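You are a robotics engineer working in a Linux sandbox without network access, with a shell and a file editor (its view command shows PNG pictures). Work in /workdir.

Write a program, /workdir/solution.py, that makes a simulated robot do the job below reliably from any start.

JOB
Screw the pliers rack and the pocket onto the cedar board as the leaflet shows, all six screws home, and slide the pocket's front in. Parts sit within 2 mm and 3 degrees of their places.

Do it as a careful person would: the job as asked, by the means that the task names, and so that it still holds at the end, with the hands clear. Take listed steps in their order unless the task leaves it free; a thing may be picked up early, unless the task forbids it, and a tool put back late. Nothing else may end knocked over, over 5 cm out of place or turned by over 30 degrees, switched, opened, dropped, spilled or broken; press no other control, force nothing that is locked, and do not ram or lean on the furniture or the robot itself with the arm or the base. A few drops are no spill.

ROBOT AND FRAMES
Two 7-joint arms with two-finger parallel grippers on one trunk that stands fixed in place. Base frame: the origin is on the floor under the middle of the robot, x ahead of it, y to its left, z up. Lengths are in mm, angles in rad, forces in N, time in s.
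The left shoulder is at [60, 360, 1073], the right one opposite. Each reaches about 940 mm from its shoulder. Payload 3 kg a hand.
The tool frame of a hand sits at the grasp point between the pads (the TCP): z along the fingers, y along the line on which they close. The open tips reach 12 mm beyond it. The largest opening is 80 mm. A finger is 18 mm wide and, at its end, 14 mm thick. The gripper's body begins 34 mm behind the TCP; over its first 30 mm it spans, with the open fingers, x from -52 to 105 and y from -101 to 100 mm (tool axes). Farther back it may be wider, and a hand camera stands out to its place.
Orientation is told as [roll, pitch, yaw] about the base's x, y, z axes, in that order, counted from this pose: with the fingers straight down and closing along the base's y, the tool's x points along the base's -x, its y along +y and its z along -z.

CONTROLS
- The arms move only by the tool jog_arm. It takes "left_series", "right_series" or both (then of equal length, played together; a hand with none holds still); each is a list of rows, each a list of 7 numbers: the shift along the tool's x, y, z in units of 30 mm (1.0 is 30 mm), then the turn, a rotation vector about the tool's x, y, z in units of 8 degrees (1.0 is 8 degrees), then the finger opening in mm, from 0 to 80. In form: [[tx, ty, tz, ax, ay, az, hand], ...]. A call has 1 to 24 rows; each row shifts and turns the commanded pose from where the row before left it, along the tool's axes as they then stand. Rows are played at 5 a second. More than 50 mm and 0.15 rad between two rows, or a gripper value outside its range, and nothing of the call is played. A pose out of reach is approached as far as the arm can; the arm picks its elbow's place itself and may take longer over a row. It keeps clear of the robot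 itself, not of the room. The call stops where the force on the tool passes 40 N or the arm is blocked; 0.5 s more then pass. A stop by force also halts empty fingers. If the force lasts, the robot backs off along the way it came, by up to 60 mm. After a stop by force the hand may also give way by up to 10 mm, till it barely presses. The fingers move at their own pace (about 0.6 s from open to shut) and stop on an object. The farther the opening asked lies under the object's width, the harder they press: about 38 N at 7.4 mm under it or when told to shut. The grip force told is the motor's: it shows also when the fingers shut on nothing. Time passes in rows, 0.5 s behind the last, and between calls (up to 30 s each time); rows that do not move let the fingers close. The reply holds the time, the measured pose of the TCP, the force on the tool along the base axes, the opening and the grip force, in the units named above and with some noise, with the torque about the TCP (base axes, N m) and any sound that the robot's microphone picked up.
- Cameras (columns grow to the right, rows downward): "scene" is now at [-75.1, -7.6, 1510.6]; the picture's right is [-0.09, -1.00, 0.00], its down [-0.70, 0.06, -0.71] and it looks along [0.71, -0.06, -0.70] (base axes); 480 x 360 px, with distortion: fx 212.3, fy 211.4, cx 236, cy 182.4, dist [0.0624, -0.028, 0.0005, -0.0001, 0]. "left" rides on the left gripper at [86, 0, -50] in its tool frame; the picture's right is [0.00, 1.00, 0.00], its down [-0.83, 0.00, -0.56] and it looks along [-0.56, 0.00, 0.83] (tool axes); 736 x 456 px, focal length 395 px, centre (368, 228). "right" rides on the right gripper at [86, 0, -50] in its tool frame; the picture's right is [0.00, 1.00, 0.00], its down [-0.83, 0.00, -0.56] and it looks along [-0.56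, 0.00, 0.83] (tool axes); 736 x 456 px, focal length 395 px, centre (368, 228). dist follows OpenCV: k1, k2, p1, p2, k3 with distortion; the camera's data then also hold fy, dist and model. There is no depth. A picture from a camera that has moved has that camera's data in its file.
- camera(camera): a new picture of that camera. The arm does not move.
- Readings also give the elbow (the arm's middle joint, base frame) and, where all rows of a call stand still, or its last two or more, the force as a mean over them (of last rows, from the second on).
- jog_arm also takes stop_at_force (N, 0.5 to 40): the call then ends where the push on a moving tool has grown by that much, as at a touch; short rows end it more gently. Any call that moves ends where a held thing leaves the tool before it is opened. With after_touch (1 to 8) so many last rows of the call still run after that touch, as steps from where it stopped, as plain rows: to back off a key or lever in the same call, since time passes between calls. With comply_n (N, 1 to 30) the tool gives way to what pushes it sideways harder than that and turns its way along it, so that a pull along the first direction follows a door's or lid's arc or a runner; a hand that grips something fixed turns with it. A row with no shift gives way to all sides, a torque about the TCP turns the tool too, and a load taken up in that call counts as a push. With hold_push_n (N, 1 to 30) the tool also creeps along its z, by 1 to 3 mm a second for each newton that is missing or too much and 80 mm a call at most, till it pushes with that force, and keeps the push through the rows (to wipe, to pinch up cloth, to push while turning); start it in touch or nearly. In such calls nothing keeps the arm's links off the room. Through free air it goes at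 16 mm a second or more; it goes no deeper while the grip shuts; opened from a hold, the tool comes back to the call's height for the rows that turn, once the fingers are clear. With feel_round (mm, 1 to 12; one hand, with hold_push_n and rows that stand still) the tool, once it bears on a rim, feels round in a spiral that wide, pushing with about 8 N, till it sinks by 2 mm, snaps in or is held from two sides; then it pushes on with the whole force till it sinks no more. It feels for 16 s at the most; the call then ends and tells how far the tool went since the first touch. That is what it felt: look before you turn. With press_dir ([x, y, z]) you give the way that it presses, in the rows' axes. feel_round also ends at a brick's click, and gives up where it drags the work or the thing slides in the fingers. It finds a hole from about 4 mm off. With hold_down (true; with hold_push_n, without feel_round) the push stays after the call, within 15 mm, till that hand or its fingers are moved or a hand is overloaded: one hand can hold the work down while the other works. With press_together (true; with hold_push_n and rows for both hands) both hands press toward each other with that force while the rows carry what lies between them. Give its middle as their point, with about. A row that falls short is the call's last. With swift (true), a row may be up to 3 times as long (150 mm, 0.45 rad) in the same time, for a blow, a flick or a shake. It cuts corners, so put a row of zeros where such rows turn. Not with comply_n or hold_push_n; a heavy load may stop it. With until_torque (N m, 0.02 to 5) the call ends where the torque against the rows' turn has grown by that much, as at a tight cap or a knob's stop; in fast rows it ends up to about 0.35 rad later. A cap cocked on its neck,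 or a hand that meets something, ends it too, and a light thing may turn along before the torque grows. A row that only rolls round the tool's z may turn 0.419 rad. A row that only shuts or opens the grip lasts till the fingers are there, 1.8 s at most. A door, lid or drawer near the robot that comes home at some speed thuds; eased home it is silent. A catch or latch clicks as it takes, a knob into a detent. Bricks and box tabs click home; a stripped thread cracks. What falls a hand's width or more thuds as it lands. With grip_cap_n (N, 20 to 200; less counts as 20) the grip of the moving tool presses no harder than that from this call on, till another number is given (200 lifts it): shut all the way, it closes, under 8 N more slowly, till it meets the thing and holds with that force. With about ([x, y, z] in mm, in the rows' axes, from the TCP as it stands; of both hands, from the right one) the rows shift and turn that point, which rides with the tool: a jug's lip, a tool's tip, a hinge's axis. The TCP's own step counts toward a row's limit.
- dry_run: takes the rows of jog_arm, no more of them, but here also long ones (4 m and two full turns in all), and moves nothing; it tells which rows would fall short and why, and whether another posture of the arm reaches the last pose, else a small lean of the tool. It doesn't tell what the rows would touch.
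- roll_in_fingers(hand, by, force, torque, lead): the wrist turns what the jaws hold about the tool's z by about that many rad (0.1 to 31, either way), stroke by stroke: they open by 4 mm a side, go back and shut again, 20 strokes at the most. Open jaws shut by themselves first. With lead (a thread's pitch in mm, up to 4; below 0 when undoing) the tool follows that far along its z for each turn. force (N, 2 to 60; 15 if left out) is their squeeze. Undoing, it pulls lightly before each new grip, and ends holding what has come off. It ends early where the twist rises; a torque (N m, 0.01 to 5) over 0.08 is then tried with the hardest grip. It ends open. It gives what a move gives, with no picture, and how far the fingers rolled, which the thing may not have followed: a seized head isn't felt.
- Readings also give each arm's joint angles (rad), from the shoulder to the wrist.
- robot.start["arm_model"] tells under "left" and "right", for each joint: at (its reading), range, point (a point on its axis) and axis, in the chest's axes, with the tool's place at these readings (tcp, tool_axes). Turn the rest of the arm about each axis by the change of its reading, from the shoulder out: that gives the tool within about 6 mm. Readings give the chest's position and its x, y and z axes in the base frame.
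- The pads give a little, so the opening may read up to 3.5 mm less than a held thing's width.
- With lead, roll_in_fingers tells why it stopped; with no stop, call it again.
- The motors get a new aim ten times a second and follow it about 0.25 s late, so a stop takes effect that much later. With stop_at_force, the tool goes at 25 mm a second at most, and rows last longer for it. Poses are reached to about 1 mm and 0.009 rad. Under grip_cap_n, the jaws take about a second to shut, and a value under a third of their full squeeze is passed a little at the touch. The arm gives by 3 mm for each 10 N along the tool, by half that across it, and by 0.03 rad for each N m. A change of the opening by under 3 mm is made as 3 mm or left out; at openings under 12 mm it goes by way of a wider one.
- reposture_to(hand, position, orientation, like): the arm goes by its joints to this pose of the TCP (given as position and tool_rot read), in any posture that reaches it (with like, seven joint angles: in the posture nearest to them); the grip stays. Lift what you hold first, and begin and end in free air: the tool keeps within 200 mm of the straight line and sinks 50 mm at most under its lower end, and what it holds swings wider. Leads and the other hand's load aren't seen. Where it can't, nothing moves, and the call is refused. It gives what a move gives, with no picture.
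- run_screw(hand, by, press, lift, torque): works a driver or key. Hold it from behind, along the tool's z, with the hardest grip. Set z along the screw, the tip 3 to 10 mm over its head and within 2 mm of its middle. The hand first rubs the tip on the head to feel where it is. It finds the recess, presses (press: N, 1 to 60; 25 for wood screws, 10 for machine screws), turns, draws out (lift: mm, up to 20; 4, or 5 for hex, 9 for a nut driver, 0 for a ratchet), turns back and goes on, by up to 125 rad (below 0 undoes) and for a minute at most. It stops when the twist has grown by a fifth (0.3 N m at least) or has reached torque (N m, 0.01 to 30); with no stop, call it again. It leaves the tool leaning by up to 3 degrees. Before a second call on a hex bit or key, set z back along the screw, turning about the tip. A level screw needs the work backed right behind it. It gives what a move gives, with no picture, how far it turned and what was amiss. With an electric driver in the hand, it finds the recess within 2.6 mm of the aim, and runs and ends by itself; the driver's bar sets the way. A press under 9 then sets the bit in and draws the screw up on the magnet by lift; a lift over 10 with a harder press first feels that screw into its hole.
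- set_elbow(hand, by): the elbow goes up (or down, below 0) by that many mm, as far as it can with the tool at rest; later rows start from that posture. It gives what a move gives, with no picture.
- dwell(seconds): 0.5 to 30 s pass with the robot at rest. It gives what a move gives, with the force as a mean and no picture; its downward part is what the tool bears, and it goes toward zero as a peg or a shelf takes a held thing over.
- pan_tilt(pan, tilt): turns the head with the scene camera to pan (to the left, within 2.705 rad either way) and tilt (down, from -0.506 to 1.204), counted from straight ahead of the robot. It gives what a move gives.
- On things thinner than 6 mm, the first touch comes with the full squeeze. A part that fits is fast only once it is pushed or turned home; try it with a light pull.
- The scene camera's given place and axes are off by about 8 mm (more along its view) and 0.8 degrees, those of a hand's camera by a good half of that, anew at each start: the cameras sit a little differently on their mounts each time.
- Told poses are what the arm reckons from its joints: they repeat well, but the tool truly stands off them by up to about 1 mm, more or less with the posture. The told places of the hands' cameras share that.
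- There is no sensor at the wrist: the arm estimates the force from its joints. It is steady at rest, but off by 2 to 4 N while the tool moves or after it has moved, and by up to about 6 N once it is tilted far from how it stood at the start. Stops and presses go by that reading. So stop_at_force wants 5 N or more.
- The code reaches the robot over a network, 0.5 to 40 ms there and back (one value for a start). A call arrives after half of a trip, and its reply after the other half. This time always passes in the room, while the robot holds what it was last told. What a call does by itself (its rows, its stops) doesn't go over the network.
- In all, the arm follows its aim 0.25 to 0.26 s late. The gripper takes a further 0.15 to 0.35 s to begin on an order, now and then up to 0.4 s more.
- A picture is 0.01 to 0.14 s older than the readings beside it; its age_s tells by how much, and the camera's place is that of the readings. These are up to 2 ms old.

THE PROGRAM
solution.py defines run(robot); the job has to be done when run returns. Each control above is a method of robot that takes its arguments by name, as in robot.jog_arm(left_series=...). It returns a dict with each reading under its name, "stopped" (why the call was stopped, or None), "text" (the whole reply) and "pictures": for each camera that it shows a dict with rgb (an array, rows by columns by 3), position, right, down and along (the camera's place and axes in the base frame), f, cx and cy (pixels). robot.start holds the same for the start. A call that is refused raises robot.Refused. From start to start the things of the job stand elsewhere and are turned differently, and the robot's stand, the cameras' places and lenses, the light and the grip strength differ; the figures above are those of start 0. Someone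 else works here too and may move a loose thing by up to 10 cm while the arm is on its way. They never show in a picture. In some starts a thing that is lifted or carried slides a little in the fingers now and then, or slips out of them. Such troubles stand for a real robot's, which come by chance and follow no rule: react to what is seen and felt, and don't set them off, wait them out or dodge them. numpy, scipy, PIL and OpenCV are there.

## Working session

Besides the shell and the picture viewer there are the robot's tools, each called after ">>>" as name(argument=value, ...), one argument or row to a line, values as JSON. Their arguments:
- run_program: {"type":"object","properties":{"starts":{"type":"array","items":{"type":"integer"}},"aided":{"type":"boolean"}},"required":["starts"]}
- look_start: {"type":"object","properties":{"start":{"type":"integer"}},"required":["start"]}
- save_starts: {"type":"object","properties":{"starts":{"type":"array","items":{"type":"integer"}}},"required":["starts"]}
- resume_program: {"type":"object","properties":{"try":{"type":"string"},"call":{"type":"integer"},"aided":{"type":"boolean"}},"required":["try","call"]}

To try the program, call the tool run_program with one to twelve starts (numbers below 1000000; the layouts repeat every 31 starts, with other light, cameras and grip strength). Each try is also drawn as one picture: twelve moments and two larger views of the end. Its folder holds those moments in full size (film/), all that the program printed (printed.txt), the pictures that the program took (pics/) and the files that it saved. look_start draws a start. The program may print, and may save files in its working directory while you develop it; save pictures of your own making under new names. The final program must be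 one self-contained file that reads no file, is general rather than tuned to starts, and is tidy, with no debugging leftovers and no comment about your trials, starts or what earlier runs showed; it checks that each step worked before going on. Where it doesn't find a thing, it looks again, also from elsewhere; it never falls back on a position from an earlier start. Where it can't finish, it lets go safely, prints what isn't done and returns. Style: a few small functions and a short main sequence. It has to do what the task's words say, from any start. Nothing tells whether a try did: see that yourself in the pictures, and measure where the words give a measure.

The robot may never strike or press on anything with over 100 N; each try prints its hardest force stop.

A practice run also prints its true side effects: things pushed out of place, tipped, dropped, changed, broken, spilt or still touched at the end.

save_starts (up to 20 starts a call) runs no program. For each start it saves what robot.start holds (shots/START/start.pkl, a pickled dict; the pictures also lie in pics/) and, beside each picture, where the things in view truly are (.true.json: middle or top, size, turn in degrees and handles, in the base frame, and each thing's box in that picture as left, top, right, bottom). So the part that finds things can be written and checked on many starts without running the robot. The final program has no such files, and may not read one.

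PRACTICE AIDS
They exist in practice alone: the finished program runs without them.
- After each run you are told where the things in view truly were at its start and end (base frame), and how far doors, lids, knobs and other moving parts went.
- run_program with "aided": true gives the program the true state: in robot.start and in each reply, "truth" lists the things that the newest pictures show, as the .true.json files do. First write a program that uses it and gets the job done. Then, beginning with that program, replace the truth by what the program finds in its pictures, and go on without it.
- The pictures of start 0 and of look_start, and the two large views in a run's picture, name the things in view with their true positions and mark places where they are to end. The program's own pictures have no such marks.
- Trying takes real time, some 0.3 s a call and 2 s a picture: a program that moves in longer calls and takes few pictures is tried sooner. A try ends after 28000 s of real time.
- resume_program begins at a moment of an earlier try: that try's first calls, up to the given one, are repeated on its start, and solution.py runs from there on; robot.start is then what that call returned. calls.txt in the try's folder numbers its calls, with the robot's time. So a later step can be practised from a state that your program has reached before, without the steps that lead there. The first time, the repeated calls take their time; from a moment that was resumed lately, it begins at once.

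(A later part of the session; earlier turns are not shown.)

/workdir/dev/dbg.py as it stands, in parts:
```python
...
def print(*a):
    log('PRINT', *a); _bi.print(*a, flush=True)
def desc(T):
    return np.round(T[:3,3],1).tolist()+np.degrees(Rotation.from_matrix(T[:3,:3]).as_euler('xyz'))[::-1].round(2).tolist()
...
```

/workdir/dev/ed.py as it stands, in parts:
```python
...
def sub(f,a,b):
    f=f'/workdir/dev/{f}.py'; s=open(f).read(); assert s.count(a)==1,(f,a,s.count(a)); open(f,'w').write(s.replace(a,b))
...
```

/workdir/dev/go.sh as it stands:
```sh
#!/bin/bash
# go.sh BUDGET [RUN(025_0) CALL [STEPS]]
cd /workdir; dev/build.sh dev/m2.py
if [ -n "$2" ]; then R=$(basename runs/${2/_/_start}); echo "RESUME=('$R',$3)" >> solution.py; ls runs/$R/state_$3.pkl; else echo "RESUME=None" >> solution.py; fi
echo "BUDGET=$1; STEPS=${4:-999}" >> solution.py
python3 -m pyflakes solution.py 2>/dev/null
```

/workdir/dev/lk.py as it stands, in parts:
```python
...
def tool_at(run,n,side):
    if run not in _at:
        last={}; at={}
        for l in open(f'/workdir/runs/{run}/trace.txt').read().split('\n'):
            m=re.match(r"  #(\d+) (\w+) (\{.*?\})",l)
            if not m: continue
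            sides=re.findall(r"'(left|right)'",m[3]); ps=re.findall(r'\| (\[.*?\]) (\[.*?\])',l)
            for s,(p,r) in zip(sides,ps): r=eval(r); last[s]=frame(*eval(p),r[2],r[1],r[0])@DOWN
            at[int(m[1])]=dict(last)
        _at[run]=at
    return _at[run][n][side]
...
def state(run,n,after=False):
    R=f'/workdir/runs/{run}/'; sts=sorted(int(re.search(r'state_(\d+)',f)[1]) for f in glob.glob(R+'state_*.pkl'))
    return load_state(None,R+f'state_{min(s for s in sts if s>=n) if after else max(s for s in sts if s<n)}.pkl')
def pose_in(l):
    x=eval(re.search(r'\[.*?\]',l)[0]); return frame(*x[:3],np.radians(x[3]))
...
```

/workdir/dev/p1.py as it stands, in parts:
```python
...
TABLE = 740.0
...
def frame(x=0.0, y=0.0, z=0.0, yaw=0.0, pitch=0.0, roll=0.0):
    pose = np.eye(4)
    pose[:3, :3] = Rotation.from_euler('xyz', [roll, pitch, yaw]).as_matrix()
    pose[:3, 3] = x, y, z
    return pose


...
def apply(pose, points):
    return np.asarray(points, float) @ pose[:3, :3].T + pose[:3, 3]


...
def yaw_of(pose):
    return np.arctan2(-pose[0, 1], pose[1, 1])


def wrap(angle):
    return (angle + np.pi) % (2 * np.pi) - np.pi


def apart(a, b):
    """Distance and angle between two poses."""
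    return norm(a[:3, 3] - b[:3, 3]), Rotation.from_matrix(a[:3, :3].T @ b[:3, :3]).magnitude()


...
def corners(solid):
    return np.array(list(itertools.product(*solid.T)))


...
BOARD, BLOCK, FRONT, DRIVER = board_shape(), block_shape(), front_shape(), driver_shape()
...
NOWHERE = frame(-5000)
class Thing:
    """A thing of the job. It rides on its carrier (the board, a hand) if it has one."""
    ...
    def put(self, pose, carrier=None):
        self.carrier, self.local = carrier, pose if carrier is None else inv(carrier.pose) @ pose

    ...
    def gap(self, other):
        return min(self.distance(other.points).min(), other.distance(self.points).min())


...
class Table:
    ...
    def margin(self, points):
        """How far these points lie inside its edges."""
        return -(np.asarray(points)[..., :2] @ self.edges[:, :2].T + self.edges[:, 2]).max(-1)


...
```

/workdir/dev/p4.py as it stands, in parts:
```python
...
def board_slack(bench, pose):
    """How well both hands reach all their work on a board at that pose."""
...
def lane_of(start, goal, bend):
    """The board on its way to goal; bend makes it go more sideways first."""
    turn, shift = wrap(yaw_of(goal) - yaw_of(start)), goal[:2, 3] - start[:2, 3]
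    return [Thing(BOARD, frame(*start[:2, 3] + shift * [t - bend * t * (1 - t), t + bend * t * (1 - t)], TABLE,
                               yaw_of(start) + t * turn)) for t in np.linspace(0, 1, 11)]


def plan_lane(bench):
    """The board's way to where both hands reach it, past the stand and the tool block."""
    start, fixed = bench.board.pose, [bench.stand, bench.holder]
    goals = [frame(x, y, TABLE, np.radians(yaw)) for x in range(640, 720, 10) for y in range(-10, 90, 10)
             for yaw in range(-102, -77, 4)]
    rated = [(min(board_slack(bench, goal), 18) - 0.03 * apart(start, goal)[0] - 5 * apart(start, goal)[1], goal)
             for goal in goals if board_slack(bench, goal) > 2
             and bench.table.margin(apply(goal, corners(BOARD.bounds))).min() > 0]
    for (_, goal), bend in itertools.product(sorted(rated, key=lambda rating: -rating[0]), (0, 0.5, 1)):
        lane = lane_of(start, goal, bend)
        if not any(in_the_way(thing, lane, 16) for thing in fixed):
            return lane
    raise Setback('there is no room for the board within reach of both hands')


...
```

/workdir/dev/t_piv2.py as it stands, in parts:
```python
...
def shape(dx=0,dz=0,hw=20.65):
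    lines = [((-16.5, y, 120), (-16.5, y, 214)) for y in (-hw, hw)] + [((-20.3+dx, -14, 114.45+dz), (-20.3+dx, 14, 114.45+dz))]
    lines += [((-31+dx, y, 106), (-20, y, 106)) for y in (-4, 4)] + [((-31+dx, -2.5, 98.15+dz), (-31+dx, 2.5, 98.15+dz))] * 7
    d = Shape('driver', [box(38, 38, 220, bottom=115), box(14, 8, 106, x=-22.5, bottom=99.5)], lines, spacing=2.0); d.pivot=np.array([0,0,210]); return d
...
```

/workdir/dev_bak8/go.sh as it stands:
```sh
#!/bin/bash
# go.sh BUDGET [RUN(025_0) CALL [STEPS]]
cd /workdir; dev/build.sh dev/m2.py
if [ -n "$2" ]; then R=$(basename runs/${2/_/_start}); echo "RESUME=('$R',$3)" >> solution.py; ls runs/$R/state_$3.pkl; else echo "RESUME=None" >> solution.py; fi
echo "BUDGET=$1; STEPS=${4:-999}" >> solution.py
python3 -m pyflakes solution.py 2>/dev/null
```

View /workdir/pics/m.png

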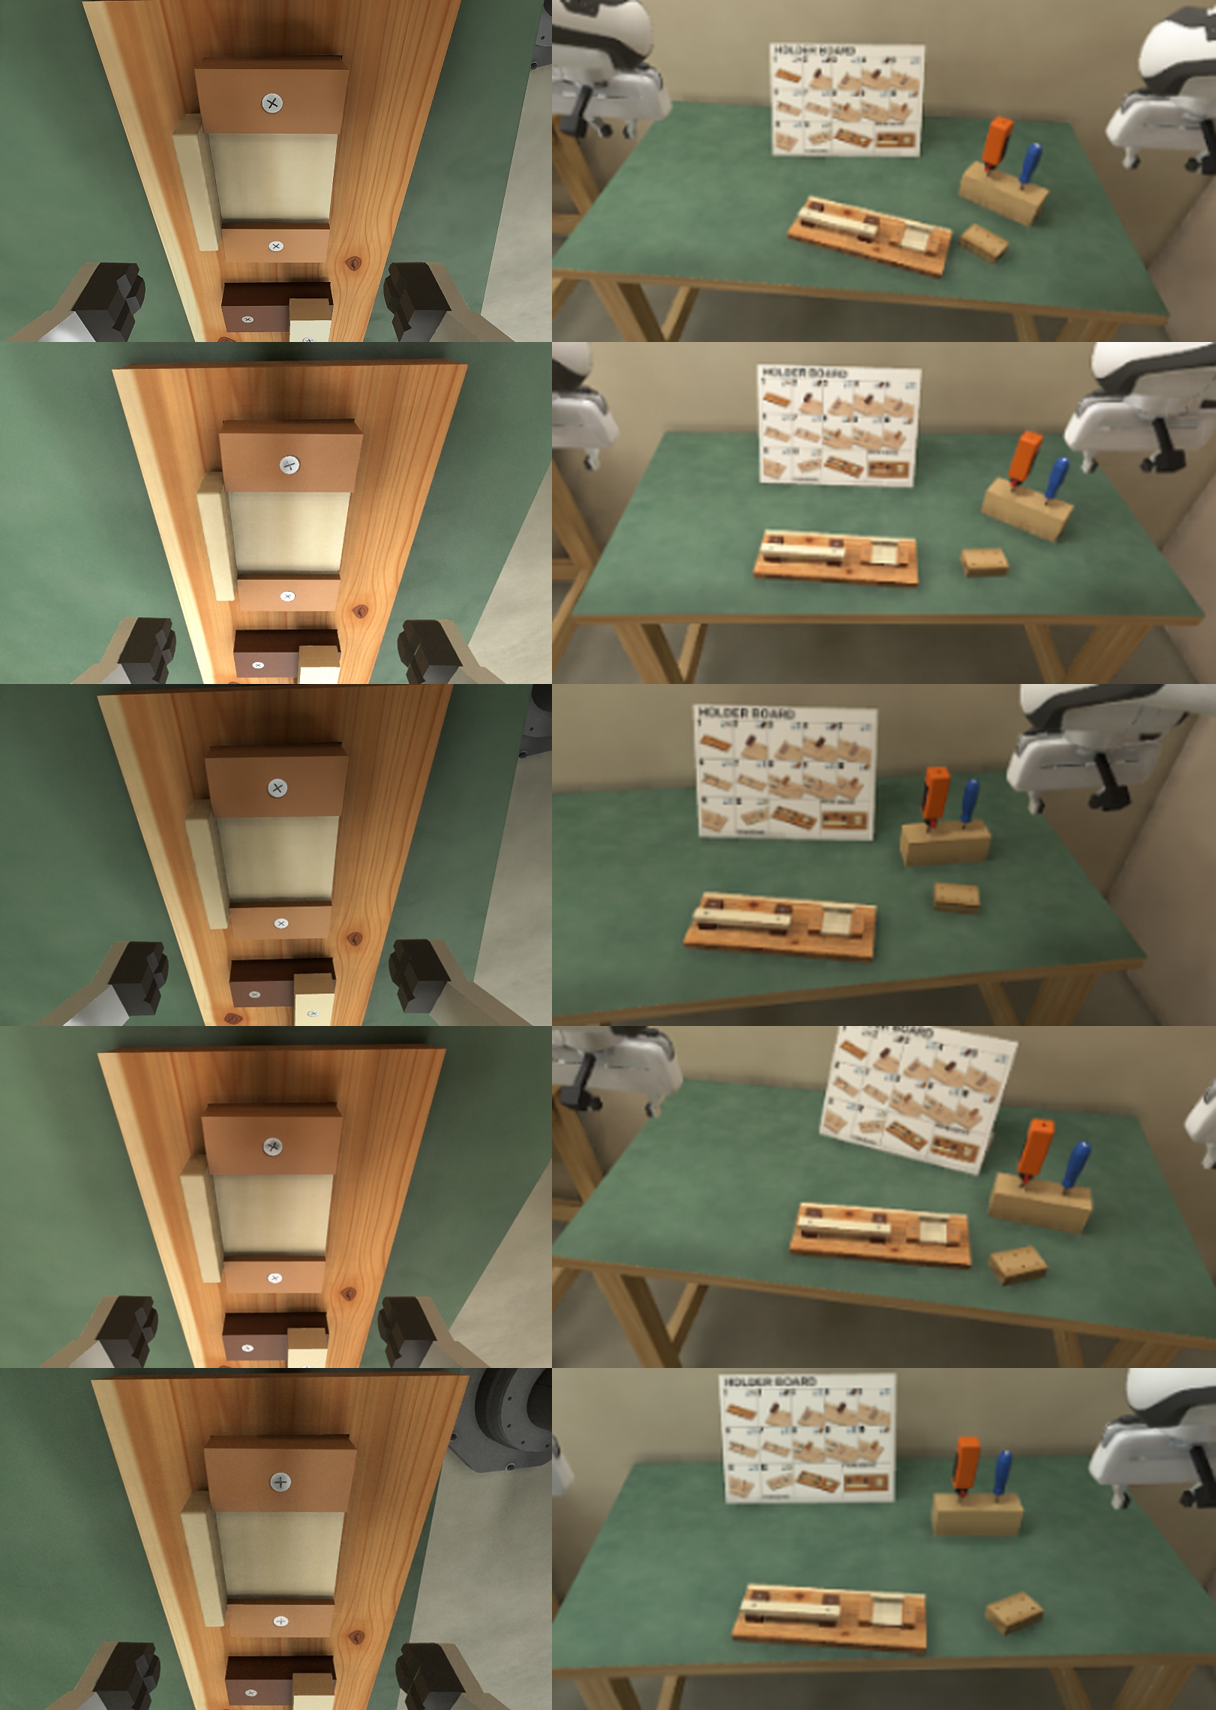

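```bash
cd /workdir/dev; cat fake.py | head -40; ls ../runs/050_start183/*.pkl; cat > t_p2.py <<'P'
from lk import *
b=state('050_start183',200)
for t in b.things: print(t.shape.name,desc(t.pose)[:4])
print(b.table.seen.round().tolist())
start=b.board.pose; fixed=[b.stand,b.holder]
print('start gaps',[t.gap(b.board) for t in fixed], 'slack',board_slack(b,start))
for yaw in (-102,-96,-90,-84,-78,-72):
  print('yaw',yaw)
  for x in range(640,740,10):
    row=''
    for y in range(-10,130,10):
        g=frame(x,y,TABLE,np.radians(yaw)); s=board_slack(b,g); m=b.table.margin(apply(g,corners(BOARD.bounds))).min(); gp=b.stand.gap(Thing(BOARD,g))
        row+=f' {s:3.0f}/{gp:3.0f}' if m>0 else '    ---  '[:8]
    print(x,row)
P
python3 t_p2.py
```

```text
from tv import *; from layouts import layout
DRV={13:None}
def fake_bench(s):
    L=layout(s); b=Bench.__new__(Bench); b.things=[]; b.arms=[]
    for side in ('left','right'):
        a=Arm.__new__(Arm); a.side=side; a.sign=1 if side=='left' else -1; a.shoulder=np.array([60,360*a.sign,1073.]); a.mount=nominal_mount(); b.arms.append(a)
    b.left,b.right=b.arms
    for n,sh,dy in [('cedar board',BOARD,0),('screw stand',STAND,0),('pliers bar',BAR,0),('pocket front',FRONT,90),('walnut spacer',SPACER,180),('grooved cherry block',BLOCK,180)]:
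        for x,y,a in L[n]: b.things.append(Thing(sh,frame(x,y,TABLE,np.radians(a+dy))))
    extra={19:(878,-356,-90),13:(850,-390,-90),17:(886,-325,-72),27:(869,-369,-104),29:(850,-390,-90)}
    if 'electric cross screwdriver' in L: x,y,a=L['electric cross screwdriver'][0]; off=42
    elif 'cross screwdriver' in L: x,y,a=L['cross screwdriver'][0]; off=-42
    else: x,y,a=extra.get(s,(850,-390,-90)); off=42
    b.things.append(Thing(HOLDER,frame(x,y,TABLE,np.radians(a))@frame(off)))
    d=pickle.load(open(f'/workdir/shots/{s}/start.pkl','rb'))
    b.table=Table([mk(d['pictures'][k]) for k in ('left','right')])
    return b
if __name__=='__main__':
  for s in range(31):
    b=fake_bench(s); o=[]
    for t in b.things:
        if t.shape not in (SPACER,BLOCK,BAR,FRONT): continue
        w=t.shape.size[1]; x0=28 if t.shape is FRONT else 0
        def room(sh):
            P=apply(t.pose,[[x0+sh+dx,sg*w/2,0] for dx in(-9,0,9) for sg in(-1,1)])
            return min(u.distance(P).min() for u in b.things if u is not t)
        need=None
        for tilt in np.arange(0,.75,.05):
            ps=[t.pose@hand_at((x0+sh,0,18),yaw,tilt) for yaw in(0,np.pi) for sh in ((0,) if t.shape is FRONT else (-20,20) if tilt else (0,))]
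            if t.shape is FRONT: ps+=[t.pose@hand_at((28,sh,19.5),yaw,tilt) for yaw in(QUARTER,-QUARTER) for sh in ((-20,20) if tilt else (0,))]
            if max(b.left.slack(p) for p in ps)>0: need=tilt; break
        r=room(0)
        if r<30 or need!=0: o.append(f'{t.shape.name[-5:]} room {r:.0f}/{max(room(-18),room(18)):.0f} tilt {need if need is None else round(need,2)}')
    print(s,o)
../runs/050_start183/state_0.pkl
../runs/050_start183/state_30.pkl
../runs/050_start183/state_35.pkl
../runs/050_start183/state_40.pkl
../runs/050_start183/state_45.pkl
../runs/050_start183/state_50.pkl
../runs/050_start183/state_55.pkl
../runs/050_start183/state_60.pkl
../runs/050_start183/state_65.pkl
../runs/050_start183/state_70.pkl
../runs/050_start183/state_75.pkl
board [755.1, -2.0, 739.7, -88.58]
tool block [760.9, -306.4, 740.0, -80.51]
screw stand [622.7, -161.6, 740.0, -104.27]
pliers bar [591.7, 1.1, 740.0, -92.34]
pocket front [866.5, 395.6, 740.0, -126.5]
spacer [645.2, 260.1, 740.0, -8.03]
spacer [638.6, 334.6, 740.0, 11.66]
grooved block [779.1, 222.3, 740.0, 160.41]
grooved block [757.3, 307.0, 740.0, 165.15]
[[1094.0, 656.0], [526.0, 656.0], [526.0, -632.0], [646.0, -640.0], [894.0, -640.0], [1094.0, -632.0]]
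start gaps [np.float64(25.3676333657628), np.float64(25.520574499326756)] slack -66.36041794902064
yaw -102
640   45/-70  41/-64  35/-55  29/-45  23/-35  17/-25  10/-16   4/ -6  -3/  4  -9/ 14 -16/ 24 -22/ 33 -29/ 43 -36/ 53
650   38/-69  34/-62  28/-52  22/-43  15/-33   9/-23   3/-13  -3/ -4 -10/  6 -16/ 16 -23/ 26 -30/ 35 -36/ 45 -43/ 55
660   30/-69  26/-59  20/-50  14/-41   8/-31   2/-21  -4/-11 -11/ -2 -17/  8 -24/ 18 -30/ 28 -37/ 38 -43/ 47 -50/ 57
670   23/-66  18/-57  12/-48   6/-38   0/-29  -6/-19 -12/ -9 -18/  0 -25/ 10 -31/ 20 -37/ 30 -44/ 40 -50/ 49 -57/ 59
680   15/-64  10/-55   5/-45  -1/-36  -7/-27 -13/-17 -19/ -7 -26/  3 -32/ 12 -38/ 22 -45/ 32 -51/ 42 -58/ 51 -64/ 61
690    8/-62   3/-52  -3/-43  -9/-34 -15/-24 -21/-15 -27/ -5 -33/  5 -39/ 14 -46/ 24 -52/ 34 -58/ 44 -65/ 54 -72/ 63
700    0/-58  -5/-50 -11/-41 -17/-31 -23/-22 -29/-13 -35/ -3 -41/  7 -47/ 17 -53/ 26 -59/ 36 -66/ 46 -72/ 56 -79/ 65
710   -8/-48 -13/-48 -19/-38 -25/-29 -30/-20 -36/-10 -42/ -1 -48/  9 -54/ 19 -61/ 28 -67/ 38 -73/ 48 -80/ 58 -86/ 68
720  -16/-38 -21/-40 -27/-36 -32/-27 -38/-18 -44/ -8 -50/  1 -56/ 11 -62/ 21 -68/ 31 -74/ 40 -81/ 50 -87/ 60 -93/ 70
730  -24/-28 -29/-30 -35/-32 -40/-25 -46/-15 -52/ -6 -58/  4 -64/ 14 -70/ 23 -76/ 33 -82/ 43 -88/ 52 -95/ 62 -101/ 72
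yaw -96
640   32/-69  39/-63  44/-55  37/-46  31/-36  25/-26  18/-17  12/ -7   5/  3  -2/ 13  -8/ 23 -15/ 33 -22/ 43 -29/ 53
650   25/-70  32/-62  36/-53  30/-44  24/-35  17/-25  11/-15   4/ -6  -2/  4  -9/ 14 -15/ 24 -22/ 34 -29/ 44 -36/ 54
660   18/-68  24/-59  29/-51  22/-42  16/-34  10/-24   4/-14  -3/ -5  -9/  5 -16/ 15 -23/ 25 -29/ 35 -36/ 45 -43/ 55
670   10/-66  17/-57  21/-49  15/-40   9/-31   2/-23  -4/-13 -10/ -3 -17/  6 -23/ 16 -30/ 26 -36/ 36 -43/ 46 -50/ 56
680    3/-63   9/-55  13/-46   7/-38   1/-29  -5/-21 -11/-12 -18/ -2 -24/  8 -30/ 17 -37/ 27 -43/ 37 -50/ 47 -57/ 57
690   -5/-55   1/-53   6/-44  -0/-36  -6/-27 -13/-19 -19/-10 -25/ -1 -31/  9 -38/ 19 -44/ 28 -51/ 38 -57/ 48 -64/ 58
700  -13/-45  -6/-46  -2/-42  -8/-33 -14/-26 -20/-18 -26/ -9 -32/  1 -39/ 10 -45/ 20 -51/ 30 -58/ 40 -64/ 49 -71/ 59
710  -20/-35 -14/-36 -10/-37 -16/-31 -22/-26 -28/-16 -34/ -7 -40/  3 -46/ 13 -52/ 23 -59/ 32 -65/ 42 -72/ 52 -78/ 61
720  -28/-25 -22/-26 -18/-27 -24/-28 -29/-23 -35/-14 -41/ -4 -48/  6 -54/ 15 -60/ 25 -66/ 35 -73/ 44 -79/ 54 -86/ 64
730  -36/-15 -30/-16 -26/-17 -31/-18 -37/-18 -43/-11 -49/ -2 -55/  8 -61/ 18 -67/ 27 -74/ 37 -80/ 47 -86/ 57 -93/ 66
yaw -90
640   21/-69  27/-62  34/-54  40/-46  40/-38  34/-29  27/-19  20/ -9  14/  1   7/ 11   0/ 21  -7/ 31 -14/ 41 -21/ 51
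650   13/-68  20/-60  26/-52  32/-44  33/-36  26/-28  20/-19  13/ -9   7/  1  -0/ 11  -7/ 21 -14/ 31 -21/ 41 -27/ 51
660    6/-66  12/-58  18/-50  25/-42  26/-34  19/-26  13/-18   6/ -9  -0/  1  -7/ 11 -14/ 21 -21/ 31 -27/ 41 -34/ 51
670   -2/-63   4/-56  11/-48  17/-40  18/-32  12/-24   5/-16  -1/ -8  -8/  1 -14/ 11 -21/ 21 -28/ 31 -34/ 41 -41/ 51
680   -9/-53  -3/-53   3/-46   9/-38  11/-30   4/-24  -2/-16  -8/ -7 -15/  2 -21/ 12 -28/ 21 -35/ 31 -41/ 41 -48/ 51
690  -17/-43 -11/-43  -5/-43   1/-36   3/-30  -3/-24  -9/-15 -16/ -5 -22/  4 -29/ 14 -35/ 24 -42/ 33 -48/ 43 -55/ 53
700  -25/-33 -19/-33 -13/-33  -7/-33  -4/-26 -10/-22 -17/-13 -23/ -3 -29/  7 -36/ 17 -42/ 26 -49/ 36 -56/ 46 -62/ 55
710  -33/-23 -26/-23 -20/-23 -14/-23 -12/-23 -18/-19 -24/-10 -30/ -0 -37/  9 -43/ 19 -50/ 29 -56/ 38 -63/ 48 -69/ 58
720  -40/-13 -34/-13 -28/-13 -22/-13 -20/-13 -26/-13 -32/ -8 -38/  2 -44/ 12 -51/ 21 -57/ 31 -63/ 41 -70/ 51 -77/ 60
730  -48/ -3 -42/ -3 -36/ -3 -30/ -3 -27/ -3 -33/ -3 -39/ -3 -45/  5 -52/ 14 -58/ 24 -64/ 34 -71/ 43 -77/ 53 -84/ 63
yaw -84
640   10/-67  16/-60  23/-52  29/-45  35/-37  41/-29  37/-22  30/-14  24/ -4  17/  6  10/ 16   3/ 26  -4/ 36 -11/ 46
650    2/-65   9/-58  15/-50  21/-43  27/-35  33/-27  30/-20  23/-12  17/ -5  10/  5   3/ 15  -4/ 25 -11/ 35 -18/ 45
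660   -5/-61   1/-55   7/-49  13/-41  19/-33  25/-27  21/-20  16/-12  10/ -4   3/  5  -4/ 15 -11/ 25 -18/ 35 -25/ 45
670  -13/-51  -7/-50  -1/-47   6/-39  12/-31  16/-29  12/-21   8/-12   2/ -2  -4/  8 -11/ 17 -18/ 27 -25/ 37 -32/ 47
680  -21/-41 -14/-40  -8/-39  -2/-37   4/-30   7/-27   3/-19  -1/ -9  -5/  1 -11/ 10 -18/ 20 -25/ 30 -32/ 39 -38/ 49
690  -28/-31 -22/-30 -16/-29 -10/-28  -4/-27  -2/-20  -6/-16 -10/ -7 -14/  3 -18/ 13 -25/ 22 -32/ 32 -39/ 42 -45/ 51
700  -36/-21 -30/-20 -24/-19 -18/-18 -12/-17 -12/-16 -15/-11 -19/ -4 -23/  5 -27/ 15 -32/ 25 -39/ 35 -46/ 44 -52/ 54
710  -44/-11 -38/-10 -32/ -9 -26/ -8 -20/ -7 -21/ -6 -25/ -5 -29/ -2 -32/  8 -37/ 18 -41/ 27 -46/ 37 -53/ 47 -59/ 56
720  -52/ -1 -46/ -0 -40/  1 -34/  2 -28/  3 -30/  4 -34/  5 -38/  6 -42/ 11 -46/ 20 -50/ 30 -54/ 39 -60/ 49 -66/ 59
730  -60/  9 -54/ 10 -48/ 11 -42/ 12 -37/ 13 -39/ 14 -43/ 15 -47/ 16 -51/ 19 -55/ 25 -59/ 33 -63/ 42 -67/ 52 -74/ 61
yaw -78
640   -0/-64   6/-57  12/-49  19/-42  25/-35  30/-30  26/-22  21/-14  17/ -8  13/  1   8/ 11   3/ 20  -1/ 30  -6/ 40
650   -8/-59  -1/-55   5/-48  11/-40  17/-33  21/-29  17/-23  12/-16   8/ -6   4/  4  -1/ 13  -5/ 23 -10/ 33 -15/ 42
660  -15/-49  -9/-47  -3/-45   3/-38   9/-31  12/-27   8/-23   3/-13  -1/ -4  -5/  6 -10/ 16 -14/ 25 -19/ 35 -24/ 45
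670  -23/-39 -17/-37 -11/-35  -5/-33   1/-29   3/-22  -1/-19  -6/-11 -10/ -1 -14/  8 -18/ 18 -23/ 28 -28/ 38 -32/ 47
680  -31/-29 -25/-27 -19/-25 -13/-23  -7/-21  -7/-19 -10/-13 -15/ -8 -19/  1 -23/ 11 -27/ 21 -32/ 30 -36/ 40 -41/ 50
690  -39/-19 -33/-17 -27/-15 -21/-13 -15/-11 -16/ -9 -20/ -7 -24/ -4 -28/  4 -32/ 13 -36/ 23 -41/ 33 -45/ 42 -50/ 52
700  -47/-10 -41/ -8 -35/ -5 -29/ -3 -23/ -1 -25/  1 -29/  3 -33/  5 -37/  8 -41/ 16 -45/ 26 -50/ 35 -54/ 45 -59/ 55
710  -54/  0 -49/  2 -43/  4 -37/  6 -31/  8 -34/ 11 -38/ 13 -42/ 15 -46/ 17 -50/ 22 -54/ 30 -59/ 38 -63/ 48 -67/ 57
720  -62/ 10 -57/ 12 -51/ 14 -45/ 16 -40/ 18 -43/ 20 -47/ 22 -51/ 24 -55/ 27 -59/ 30 -63/ 36 -67/ 44 -72/ 52 -76/ 61
730  -70/ 20 -65/ 22 -59/ 24 -53/ 26 -49/ 28 -52/ 30 -56/ 32 -60/ 34 -64/ 36 -68/ 39 -72/ 44 -76/ 50 -81/ 58 -85/ 66
yaw -72
640     ---     ---     ---     ---     ---     ---     ---     ---     ---     ---     ---     ---     ---     --- 
650  -17/-47 -10/-43  -4/-40   2/-37   8/-30   8/-23   4/-20  -0/-13  -5/ -3  -9/  6 -14/ 16 -18/ 26 -23/ 35 -28/ 45
660  -24/-37 -18/-34 -12/-31  -6/-28  -0/-25  -1/-22  -5/-15  -9/-11 -14/ -1 -18/  9 -23/ 19 -27/ 28 -32/ 38 -37/ 48
670  -32/-27 -26/-24 -20/-21 -14/-18  -8/-15 -10/-12 -14/ -9 -18/ -6 -23/  2 -27/ 11 -31/ 21 -36/ 31 -41/ 40 -45/ 50
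680  -40/-18 -34/-15 -28/-12 -22/ -9 -17/ -6 -19/ -3 -23/  1 -27/  4 -31/  7 -36/ 14 -40/ 23 -45/ 33 -49/ 43 -54/ 53
690  -48/ -8 -42/ -5 -36/ -2 -30/  1 -25/  4 -28/  7 -32/ 10 -36/ 13 -40/ 16 -45/ 21 -49/ 28 -54/ 36 -58/ 46 -63/ 55
700  -56/  1 -50/  4 -44/  7 -39/ 10 -33/ 13 -37/ 16 -41/ 20 -45/ 23 -49/ 26 -54/ 29 -58/ 35 -62/ 42 -67/ 50 -72/ 59
710  -64/ 11 -58/ 14 -52/ 17 -47/ 20 -42/ 23 -46/ 26 -50/ 29 -54/ 32 -58/ 35 -63/ 38 -67/ 43 -71/ 49 -76/ 56 -80/ 64
720  -72/ 20 -66/ 23 -60/ 26 -55/ 29 -52/ 32 -55/ 36 -59/ 39 -63/ 42 -67/ 45 -72/ 48 -76/ 51 -80/ 57 -85/ 63 -89/ 70
730  -80/ 30 -74/ 33 -69/ 36 -63/ 39 -61/ 42 -65/ 45 -69/ 48 -72/ 51 -77/ 54 -81/ 57 -85/ 61 -89/ 65 -94/ 71 -98/ 77
```

```bash
cd /workdir/dev; cat ed.py; cat tv.py | head -20; python3 - <<'P'
from ed import *
sub('p4','''    """The board on its way to goal; bend makes it go more sideways first."""
    turn, shift = wrap(yaw_of(goal) - yaw_of(start)), goal[:2, 3] - start[:2, 3]
    return [Thing(BOARD, frame(*start[:2, 3] + shift * [t - bend * t * (1 - t), t + bend * t * (1 - t)], TABLE,
                               yaw_of(start) + t * turn)) for t in np.linspace(0, 1, 11)]''',
'''    """The board on its way to goal; a bend over 1 makes it go more sideways first."""
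    turn, shift = wrap(yaw_of(goal) - yaw_of(start)), goal[:2, 3] - start[:2, 3]
    return [Thing(BOARD, frame(*start[:2, 3] + shift * [t ** bend, 1 - (1 - t) ** bend], TABLE, yaw_of(start) + t * turn))
            for t in np.linspace(0, 1, 11)]''')
sub('p4',"for x in range(640, 720, 10) for y in range(-10, 90, 10)","for x in range(610, 720, 10) for y in range(-10, 140, 10)")
sub('p4',"(0, 0.5, 1)):","(1, 1.5, 2, 4)):")
P
cat > t_plan.py <<'P'
from lk import *
import time
runs={}
for d in sorted(glob.glob('/workdir/runs/0[45]*_start*')):
    s=int(d.split('start')[1]); T=open(d+'/trace.txt').read() if glob.glob(d+'/trace.txt') else ''
    if glob.glob(d+'/state_0.pkl') and 'calib left' in T and len(glob.glob(d+'/state_*.pkl'))>1: runs[s%31]=d
def bench_of(d):
    run=d.split('/')[-1]; b=state(run,1,after=True); b.things[:]=[t for t in b.things if t.kind is not DRIVER]
    for t in b.things: t.put(NOWHERE); t.shape=t.kind
    L=open(d+'/trace.txt').read().split('\n'); old=None
    for l in L:
        if l.startswith('lane'): old=re.findall(r'\[.*?\]',l)[1]; break
        if l.startswith('grasp') or 'PRINT' in l: break
        m=re.match(r'(found|confirm) ([a-z ]+) \[',l)
        if m:
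            p=pose_in(l); p[2,3]=TABLE; c=[t for t in b.things if t.kind.name==m[2]]
            t=min(c,key=lambda t:apart(t.pose,p)[0]) if m[1]=='confirm' else ([t for t in c if t.local is NOWHERE] or c)[0]
            t.put(p)
    return b,old
if __name__=='__main__':
  for k in sorted(runs):
    b,old=bench_of(runs[k]); t0=time.time()
    try: lane=plan_lane(b)
    except Setback as e: print(k,e); continue
    print(k,runs[k][-12:],desc(b.board.pose)[:2],round(desc(b.board.pose)[3]),'->',desc(lane[-1].pose)[:2],round(desc(lane[-1].pose)[3]),'slack',round(board_slack(b,lane[-1].pose)),'old',old and [round(v) for v in np.array(eval(old))[[0,1,3]]],'margin',round(b.table.margin(apply(lane[-1].pose,corners(BOARD.bounds))).min()),'gap',round(b.stand.gap(lane[-1])),round(time.time()-t0,1))
P
cd ..; dev/go.sh 10; cd dev; python3 t_plan.py
```

```text
import re
def sub(f,a,b):
    f=f'/workdir/dev/{f}.py'; s=open(f).read(); assert s.count(a)==1,(f,a,s.count(a)); open(f,'w').write(s.replace(a,b))
def func(f,name,new):
    import ast
    f=f'/workdir/dev/{f}.py'; s=open(f).read(); n=[x for x in ast.walk(ast.parse(s)) if isinstance(x,ast.FunctionDef) and x.name==name]; assert len(n)==1,name
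    L=s.split('\n'); L[n[0].lineno-1:n[0].end_lineno]=new.strip('\n').split('\n'); open(f,'w').write('\n'.join(L))
import sys; sys.path.insert(0,'/workdir/dev')
import json,time,pickle,glob
for _p in ['p1','p2','p3','p4','p5','dbg']: exec(compile(open(f'/workdir/dev/{_p}.py').read(),f'/workdir/dev/{_p}.py','exec'))
from mont import mont
def loadpic(f):
    p={k:(np.array(v) if isinstance(v,list) else v) for k,v in json.load(open(f[:-4]+'.json')).items()}
    p['rgb']=cv2.imread(f)[...,::-1].copy(); return p
class FA: pass
def mk(p,x=[0]*6,opening=80,things=(),tc=None):
    x=np.array(x,float); a=FA(); a.mount=nominal_mount()@frame(*x[:3],*x[3:6]/200); a.pose=told_tool(p); a.opening=opening
    a.table_colour=table_colour(p) if tc is None else tc
    return View(p,a,things)
def draw(v,items,s=1,crop=None):
    im=cv2.resize(v.image.clip(0,255).astype(np.uint8),None,fx=s,fy=s,interpolation=cv2.INTER_CUBIC)
    for t in items:
        P=t.points; P=P[v.shows(P,t,t.pose)]
        for u in v.project(P): cv2.circle(im,tuple(((u+.5)*s*16-8).astype(int)),8,(0,255,255),-1,cv2.LINE_AA,4)
    if crop: im=im[crop[1]*s:crop[3]*s,crop[0]*s:crop[2]*s]
    return im
print=_bi.print
0 043_start155 [776.0, -88.5] -78 -> [640.0, 20.0] -78 slack 19 old [640, 20, -78] margin 8 gap 165 0.2
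1 048_start156 [804.9, -61.4] -74 -> [640.0, 20.0] -78 slack 19 old [640, 20, -78] margin 15 gap 56 0.2
2 048_start157 [775.4, 50.3] -85 -> [670.0, 40.0] -86 slack 19 old [670, 40, -86] margin 62 gap 62 0.2
3 050_start158 [784.8, -79.9] -95 -> [670.0, 0.0] -98 slack 21 old [670, 0, -98] margin 58 gap 123 0.2
4 048_start159 [783.4, -184.4] -91 -> [650.0, -10.0] -94 slack 21 old [650, -10, -94] margin 42 gap 84 0.2
5 050_start160 [764.1, -71.2] -92 -> [670.0, 10.0] -94 slack 19 old [670, 10, -94] margin 67 gap 63 0.2
6 050_start161 [806.0, -26.5] -80 -> [660.0, 40.0] -82 slack 20 old [660, 40, -82] margin 40 gap 160 0.2
7 050_start162 [800.3, -35.7] -108 -> [670.0, -10.0] -102 slack 23 old [670, -10, -102] margin 38 gap 123 0.2
8 050_start163 [759.3, 51.5] -84 -> [670.0, 40.0] -86 slack 19 old [670, 40, -86] margin 54 gap 30 0.2
9 050_start164 [838.6, -45.9] -90 -> [670.0, 30.0] -90 slack 18 old [670, 30, -90] margin 26 gap 44 0.1
10 049_start165 [853.3, -41.2] -91 -> [670.0, 10.0] -94 slack 19 old [670, 10, -94] margin 14 gap 64 0.1
11 049_start166 [782.5, -7.0] -89 -> [670.0, 30.0] -90 slack 18 old [670, 30, -90] margin 74 gap 108 0.2
12 049_start167 [781.1, -18.2] -86 -> [670.0, 40.0] -86 slack 19 old [670, 40, -86] margin 61 gap 141 0.2
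13 043_start168 [822.0, -126.2] -89 -> [660.0, 10.0] -90 slack 18 old [660, 10, -90] margin 64 gap 138 0.2
14 048_start169 [788.0, -64.9] -109 -> [670.0, -10.0] -102 slack 23 old [670, -10, -102] margin 38 gap 107 0.2
15 049_start170 [805.7, -51.5] -106 -> [670.0, -10.0] -102 slack 23 old [670, -10, -102] margin 45 gap 29 0.2
16 048_start171 [783.5, -35.3] -79 -> [660.0, 40.0] -82 slack 20 old [660, 40, -82] margin 39 gap 114 0.2
17 048_start172 [810.9, -48.2] -113 -> [670.0, -10.0] -102 slack 23 old [670, -10, -102] margin 46 gap 78 0.2
18 049_start173 [797.4, 39.6] -95 -> [640.0, 50.0] -94 slack 21 old [640, 50, -94] margin 32 gap 25 0.4
19 049_start174 [763.9, -29.5] -99 -> [670.0, 0.0] -98 slack 21 old [670, 0, -98] margin 50 gap 117 0.2
20 049_start175 [770.7, 57.4] -100 -> [650.0, 30.0] -98 slack 21 old [650, 30, -98] margin 30 gap 29 0.2
21 048_start176 [753.3, -1.4] -96 -> [660.0, 30.0] -94 slack 19 old [660, 30, -94] margin 51 gap 22 0.2
22 048_start177 [784.0, -59.2] -89 -> [660.0, 10.0] -90 slack 18 old [660, 10, -90] margin 64 gap 158 0.2
23 049_start178 [759.8, -51.0] -91 -> [670.0, 10.0] -94 slack 19 old [670, 10, -94] margin 62 gap 45 0.2
24 049_start179 [820.2, -37.3] -84 -> [670.0, 40.0] -86 slack 19 old [670, 40, -86] margin 70 gap 79 0.2
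25 049_start180 [775.4, -156.3] -84 -> [630.0, -10.0] -86 slack 21 old [640, 0, -86] margin 22 gap 171 0.2
26 050_start181 [786.4, 76.7] -102 -> [670.0, 0.0] -102 slack 18 old [670, 0, -102] margin 38 gap 16 0.2
27 048_start182 [783.2, -74.5] -93 -> [670.0, 10.0] -94 slack 19 old [670, 10, -94] margin 62 gap 134 0.2
28 050_start183 [754.7, -2.3] -89 -> [620.0, 90.0] -86 slack 20 old None margin 12 gap 19 1.5
29 050_start184 [821.5, -115.9] -91 -> [670.0, 10.0] -94 slack 19 old [670, 10, -94] margin 14 gap 117 0.1
30 050_start185 [817.0, -129.7] -94 -> [670.0, 10.0] -94 slack 19 old [670, 10, -94] margin 69 gap 104 0.2
```

```bash
cd /workdir/dev; cat > t_plan2.py <<'P'
from t_plan import *
B={k:bench_of(runs[k])[0] for k in runs}
for k,b in B.items():
    near=-(b.table.edges[np.argmin(b.table.edges[:,0])]); 
    print(k,'stand',desc(b.stand.pose)[:2],round(desc(b.stand.pose)[3])%180,'in board',np.round(apply(inv(b.board.pose),b.stand.middle)[:2]),'holder',desc(b.holder.pose)[:2],'edge',round(650-b.table.margin(np.array([650,0,0]))))
P
python3 t_plan2.py
```

```text
0 stand [764.1, -352.0] 102 in board [256. -65.] holder [897.8, -441.3] edge 526
1 stand [577.6, -267.2] 76 in board [ 136. -275.] holder [817.0, -410.3] edge 518
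2 stand [681.3, -255.2] 69 in board [ 295. -122.] holder [941.9, -297.2] edge 526
4 stand [618.2, -324.7] 69 in board [ 144. -162.] holder [817.2, -498.2] edge 526
6 stand [627.8, -359.2] 75 in board [ 295. -235.] holder [821.2, -392.7] edge 526
9 stand [665.2, -248.2] 59 in board [ 203. -173.] holder [925.2, -349.9] edge 574
13 stand [578.2, -359.5] 108 in board [ 228. -249.] holder [909.5, -463.0] edge 526
14 stand [609.6, -344.1] 127 in board [322. -78.] holder [811.2, -400.7] edge 526
16 stand [687.6, -305.3] 113 in board [ 247. -144.] holder [816.4, -382.8] edge 526
17 stand [724.3, -330.3] 73 in board [293.  31.] holder [897.6, -350.1] edge 518
21 stand [596.9, -222.4] 124 in board [ 237. -131.] holder [747.3, -349.5] edge 526
22 stand [709.0, -381.8] 125 in board [321. -83.] holder [936.3, -249.7] edge 526
25 stand [606.0, -418.1] 60 in board [ 243. -195.] holder [781.1, -502.3] edge 523
27 stand [620.6, -355.7] 121 in board [ 289. -148.] holder [878.7, -415.5] edge 526
10 stand [637.8, -279.6] 81 in board [ 244. -210.] holder [820.0, -408.1] edge 574
11 stand [678.6, -312.2] 130 in board [ 303. -111.] holder [825.3, -359.5] edge 526
12 stand [715.8, -328.2] 85 in board [305. -87.] holder [814.5, -389.1] edge 526
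15 stand [600.4, -263.8] 112 in board [ 260. -140.] holder [811.3, -386.4] edge 521
18 stand [602.7, -201.5] 94 in board [ 258. -172.] holder [853.0, -318.6] edge 526
19 stand [650.5, -347.6] 71 in board [332. -63.] holder [899.3, -405.5] edge 526
20 stand [722.5, -226.1] 110 in board [288.   3.] holder [897.1, -317.4] edge 526
23 stand [628.9, -262.3] 75 in board [ 213. -129.] holder [774.4, -359.2] edge 526
24 stand [629.5, -269.1] 88 in board [ 211. -213.] holder [796.5, -357.2] edge 518
3 stand [701.9, -356.2] 89 in board [283. -58.] holder [887.7, -409.7] edge 518
5 stand [605.0, -278.4] 96 in board [ 213. -151.] holder [765.4, -420.8] edge 522
7 stand [707.6, -374.9] 75 in board [351.  15.] holder [864.4, -392.6] edge 526
8 stand [634.5, -225.9] 114 in board [ 263. -153.] holder [790.5, -283.7] edge 534
26 stand [665.6, -254.3] 52 in board [349. -50.] holder [823.9, -314.2] edge 526
28 stand [622.7, -161.5] 76 in board [ 156. -136.] holder [761.2, -306.3] edge 526
29 stand [669.1, -341.6] 115 in board [ 228. -149.] holder [960.6, -328.2] edge 574
30 stand [660.0, -322.8] 94 in board [ 205. -142.] holder [817.8, -458.2] edge 518
```

```bash
cd /workdir; grep -n -B6 "found no way" runs/050_start184/trace.txt | cut -c1-230 | head -50; grep -c reposture runs/0[45]*/trace.txt | grep -v ":0"
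```

```text
365-  #219 jog_arm {'right': 6, 'hold_push_n': 29, 'press_dir': [0.58, -0.0, 0.82]} t=343.1 | [689.3, 9.8, 968.7] [-0.002, -0.614, 0.546] F[1.4, 1.3, 26.8] T[-0.06, 0.04, 0.62] o42.0 g29.9 J[1.3, 0.7, -0.8, 1.8, 1.1, 0.4, -0.8] ri
366-   driving 29 [-1.5 -0.6 -3.2] 0
367-screwed [-0.24]
368-  #220 jog_arm {'right': 5} t=344.6 | [693.3, 11.9, 968.8] [-0.002, -0.592, 0.534] F[-0.6, 0.6, 11.6] T[-0.36, 0.4, 0.2] o42.0 g30.0 J[1.3, 0.7, -0.8, 1.8, 1.1, 0.4, -0.7] right joints allow a turn about the tool's z of: [2.79
369-  #221 jog_arm {'right': 7} t=346.5 | [693.5, 12.4, 1030.9] [-0.003, -0.593, 0.529] F[1.2, 0.6, -3.8] T[-0.24, -0.14, -0.29] o42.0 g29.9 J[1.4, 0.6, -1.0, 1.8, 1.0, 0.5, -0.6] right joints allow a turn about the tool's z of: [
370-  #222 jog_arm {'right': 16} t=350.2 | [558.0, -449.6, 1078.9] [0.005, -0.005, -0.007] F[0.1, 1.2, -3.8] T[-0.26, -0.1, -0.16] o42.0 g29.5 J[1.7, 0.4, -2.0, 2.2, 0.4, 1.1, -0.5] right joints allow a turn about the tool's z of:
371:PRINT Trying to drive a screw of the right spacer: it found no way there; nothing moved.
--
384-confirm pocket front [810.2, 345.1, 740.0, 8.6] [0.23 0.   0.97 0.9 ] 
385-confirm grooved block [800.3, 439.1, 740.0, -0.34] [0.94 0.   0.85 0.94] 
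386-confirm grooved block [823.7, 216.8, 740.0, -147.28] [0.04 0.   0.88 0.95] 
387-STATE 228
388-=== STEP place the bar
389-  #229 jog_arm {'right': 11} t=360.8 | [561.9, -450.9, 1081.9] [-0.007, 0.002, 0.004] F[0.5, 2.0, -3.6] T[-0.26, 0.07, -0.19] o42.0 g29.7 J[1.7, 0.3, -2.0, 2.2, 0.3, 1.1, -0.4] right joints allow a turn about the tool's z of: 
390:PRINT Trying to place the bar: it found no way there; nothing moved.
--
400-confirm pocket front [810.4, 345.0, 740.0, 8.5] [0.19 0.   1.   0.91] 
401-confirm grooved block [800.3, 439.6, 740.0, 0.86] [0.52 0.02 0.86 0.92] 
402-confirm grooved block [823.8, 217.0, 740.0, -147.13] [0.2  0.   0.93 0.93] 
403-STATE 235
404-=== STEP place the bar
405-  #236 jog_arm {'right': 5} t=369.8 | [559.5, -450.1, 1080.4] [-0.002, 0.003, -0.004] F[0.3, 2.3, -3.4] T[-0.26, -0.07, -0.26] o42.0 g29.8 J[1.7, 0.3, -2.0, 2.2, 0.3, 1.1, -0.4] right joints allow a turn about the tool's z of:
406:PRINT Trying to place the bar: it found no way there; nothing moved.
--
418-confirm pocket front [810.4, 344.7, 740.0, 8.49] [0.29 0.   1.   0.86] 
419-confirm grooved block [800.6, 439.0, 740.0, 0.26] [0.67 0.01 0.9  0.95] 
420-confirm grooved block [824.1, 216.4, 740.0, -147.06] [0.61 0.   0.91 0.93] 
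421-STATE 242
422-=== STEP place the bar
423-  #243 jog_arm {'right': 10} t=380.2 | [559.6, -450.8, 1080.4] [-0.004, -0.003, -0.005] F[1.1, 1.1, -1.8] T[-0.22, 0.02, -0.16] o42.0 g29.8 J[1.8, 0.3, -2.1, 2.2, 0.3, 1.1, -0.4] right joints allow a turn about the tool's z of
424:PRINT Trying to place the bar: it found no way there; nothing moved.
runs/046_start168/trace.txt:1
runs/047_start168/trace.txt:1
runs/048_start177/trace.txt:2
runs/049_start170/trace.txt:1
runs/049_start180/trace.txt:1
runs/050_start162/trace.txt:2
runs/050_start184/trace.txt:1
```

```bash
cd /workdir; grep -h -B1 -A1 "reposture" runs/0[45]*/trace.txt | grep -o "#[0-9]* [a-z_]* {'[a-z]*'[^|]*t=[0-9.]*\|J\[[^]]*\]" | paste - - | cut -c1-40,150-260 | head -30; cat > solution.py <<'P'
def run(robot):
    print(robot.start['right_joint angles'], robot.start['right_elbow'], robot.start['time'])
    for _ in range(3):
        r = robot.set_elbow(hand='right', by=300)
        print(r['right_joint angles'], r['right_elbow'], r['right_position'], r['time'], r['stopped'], r['text'][-200:])
P
```

```text
#169 jog_arm {'left': 6} t=275.9	J[-1.2,
#170 reposture_to {'hand': 'left', 'posi278.7	J[0.1, -0.1, -0.3, 2.2, -0.0, 1.1, -0.1]
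#199 jog_arm {'left': 19} t=331.5	J[1.6,
#200 reposture_to {'hand': 'left', 'posi334.9	J[0.1, -0.1, -0.3, 2.2, -0.0, 1.1, -0.1]
#201 jog_arm {'left': 8} t=337.0	J[0.1, 
#144 jog_arm {'right': 12} t=235.6	J[0.9
#145 reposture_to {'hand': 'right', 'pos02]} t=237.9	J[-0.1, -0.1, -0.1, 2.2, -0.0, 1.1, -0.2]
#146 jog_arm {'left': 11} t=241.1	J[0.0,
#280 jog_arm {'right': 13} t=464.6	J[0.8
#281 reposture_to {'hand': 'right', 'pos02]} t=466.9	J[-0.1, -0.1, -0.1, 2.2, -0.0, 1.1, -0.2]
#282 jog_arm {'left': 12} t=469.8	J[-0.0
#188 jog_arm {'left': 22} t=312.5	J[0.8,
#189 reposture_to {'hand': 'left', 'posi314.1	J[0.2, -0.1, -0.4, 2.2, -0.1, 1.1, -0.1]
#190 jog_arm {'left': 9} t=316.4	J[0.1, 
#407 jog_arm {'left': 19} t=626.6	J[1.0,
#408 reposture_to {'hand': 'left', 'posit=628.3	J[0.4, -0.2, -0.6, 2.2, -0.1, 1.1, -0.1]
#409 jog_arm {'right': 8} t=630.4	J[-0.0
#178 jog_arm {'right': 7} t=282.7	J[-1.2
#179 reposture_to {'hand': 'right', 'pos]} t=284.1	J[-0.8, -0.1, 0.6, 2.2, 0.1, 1.1, -0.2]
#180 jog_arm {'right': 9} t=286.4	J[-0.6
#228 jog_arm {'right': 8} t=363.8	J[-1.2
#229 reposture_to {'hand': 'right', 'pos]} t=365.3	J[-0.8, -0.1, 0.6, 2.2, 0.1, 1.1, -0.2]
#230 jog_arm {'right': 9} t=367.6	J[-0.6
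#250 jog_arm {'right': 9} t=390.2	J[1.9,
#251 reposture_to {'hand': 'right', 'pos4]} t=394.4	J[-0.2, -0.1, 0.0, 2.2, 0.0, 1.1, -0.2]
#252 jog_arm {'left': 16} t=398.5	J[-0.0
```

>>> resume_program(
  try="050_start184",
  call=229,
)

```text
start 184: the program ran to its end; ended at 364 s after 3 calls; force stops 0; side effects: hb tools power is still touched; picture: runs/051_start184/film.png
truly, at the start (base frame, mm): cedar board middle [821.0, -116.0, 749.0], turned -91.0 degrees; walnut spacer middle [676.0, 128.0, 750.0], turned 178.0 degrees; walnut spacer middle [737.0, 206.0, 750.0], turned 152.0 degrees; pliers bar middle [689.0, -76.0, 747.0], turned -110.0 degrees; grooved cherry block middle [864.0, 149.0, 750.0], turned -156.0 degrees; grooved cherry block middle [824.0, 216.0, 750.0], turned 33.0 degrees; pocket front middle [811.0, 345.0, 750.0], turned -82.0 degrees; wood screw middle [643.0, -321.0, 761.0], turned -65.0 degrees; wood screw middle [656.0, -348.0, 761.0], turned -65.0 degrees; wood screw middle [669.0, -375.0, 761.0], turned -65.0 degrees; wood screw middle [670.0, -308.0, 761.0], turned -65.0 degrees; wood screw middle [683.0, -335.0, 761.0], turned -65.0 degrees; wood screw middle [696.0, -362.0, 761.0], turned -65.0 degrees; screw stand middle [669.0, -342.0, 754.0], turned -65.0 degrees
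truly, at the end (base frame, mm): cedar board middle [673.0, 8.0, 749.0], turned -94.0 degrees; walnut spacer middle [674.0, 14.0, 766.0], turned 176.0 degrees; walnut spacer middle [683.0, 153.0, 766.0], turned 176.0 degrees; pliers bar middle [720.0, 420.0, 747.0], turned -90.0 degrees; grooved cherry block middle [801.0, 439.0, 750.0], turned 180.0 degrees; grooved cherry block middle [824.0, 216.0, 750.0], turned 33.0 degrees; pocket front middle [811.0, 345.0, 750.0], turned -82.0 degrees; wood screw middle [652.0, -348.0, 761.0], turned -62.0 degrees; wood screw middle [678.0, -335.0, 761.0], turned -62.0 degrees; electric cross screwdriver middle [538.0, -451.0, 1047.0], turned -90.0 degrees; way bar (green end pushed in: it drives in; red: o middle [506.0, -451.0, 1008.0], slid to 5.0 (shut -5.0, open 5.0); electric cross screwdriver shaft middle [480.0, -452.0, 961.0], turned to -4424.2 degrees (shut 0.0, open 360.0); screw stand middle [666.0, -342.0, 754.0], turned -62.0 degrees
truly, parts that move: way bar (green end pushed in: it drives in; red: o slides from -5 (shut) to 5 (open) mm: 5 at the start, 5 to 5 on the way, 5 at the end; electric cross screwdriver shaft turns from 0 (shut) to 360 (open) degrees: -4424.2 at the start, -4424.2 to -4424.2 on the way, -4424.2 at the end
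[1.71, 0.332, -1.972, 2.169, 0.33, 1.127, -0.433] [124.8, -278.2, 1381.8] 360.8
[1.794, 0.279, -2.04, 2.173, 0.271, 1.112, -0.387] [120.0, -294.0, 1387.0] [561.8, -450.6, 1082.1] 361.8 None ght hand out of reach, approached as far as the arm can: row 1
chest position: [0.1, 0.0, 1072.9]
chest axes: [[1.0, 0.0, -0.0001], [0.0, 1.0, 0.0], [0.0001, 0.0, 1.0]]
head pan, tilt: [-0.031, 0.744]
[2.025, 0.197, -2.243, 2.178, 0.164, 1.093, -0.307] [113.0, -321.7, 1392.9] [561.8, -450.8, 1081.9] 362.8 None  out of reach, approached as far as the arm can: row 1
chest position: [0.1, -0.1, 1072.9]
chest axes: [[1.0, 0.0, -0.0001], [0.0, 1.0, 0.0001], [0.0001, -0.0001, 1.0]]
head pan, tilt: [-0.031, 0.744]
[2.023, 0.197, -2.243, 2.178, 0.166, 1.093, -0.309] [113.1, -321.0, 1392.9] [561.8, -450.7, 1082.1] 363.6 None ght hand out of reach, approached as far as the arm can: row 1
chest position: [0.1, 0.0, 1072.9]
chest axes: [[1.0, 0.0, -0.0001], [0.0, 1.0, 0.0], [0.0001, 0.0, 1.0]]
head pan, tilt: [-0.031, 0.744]
```

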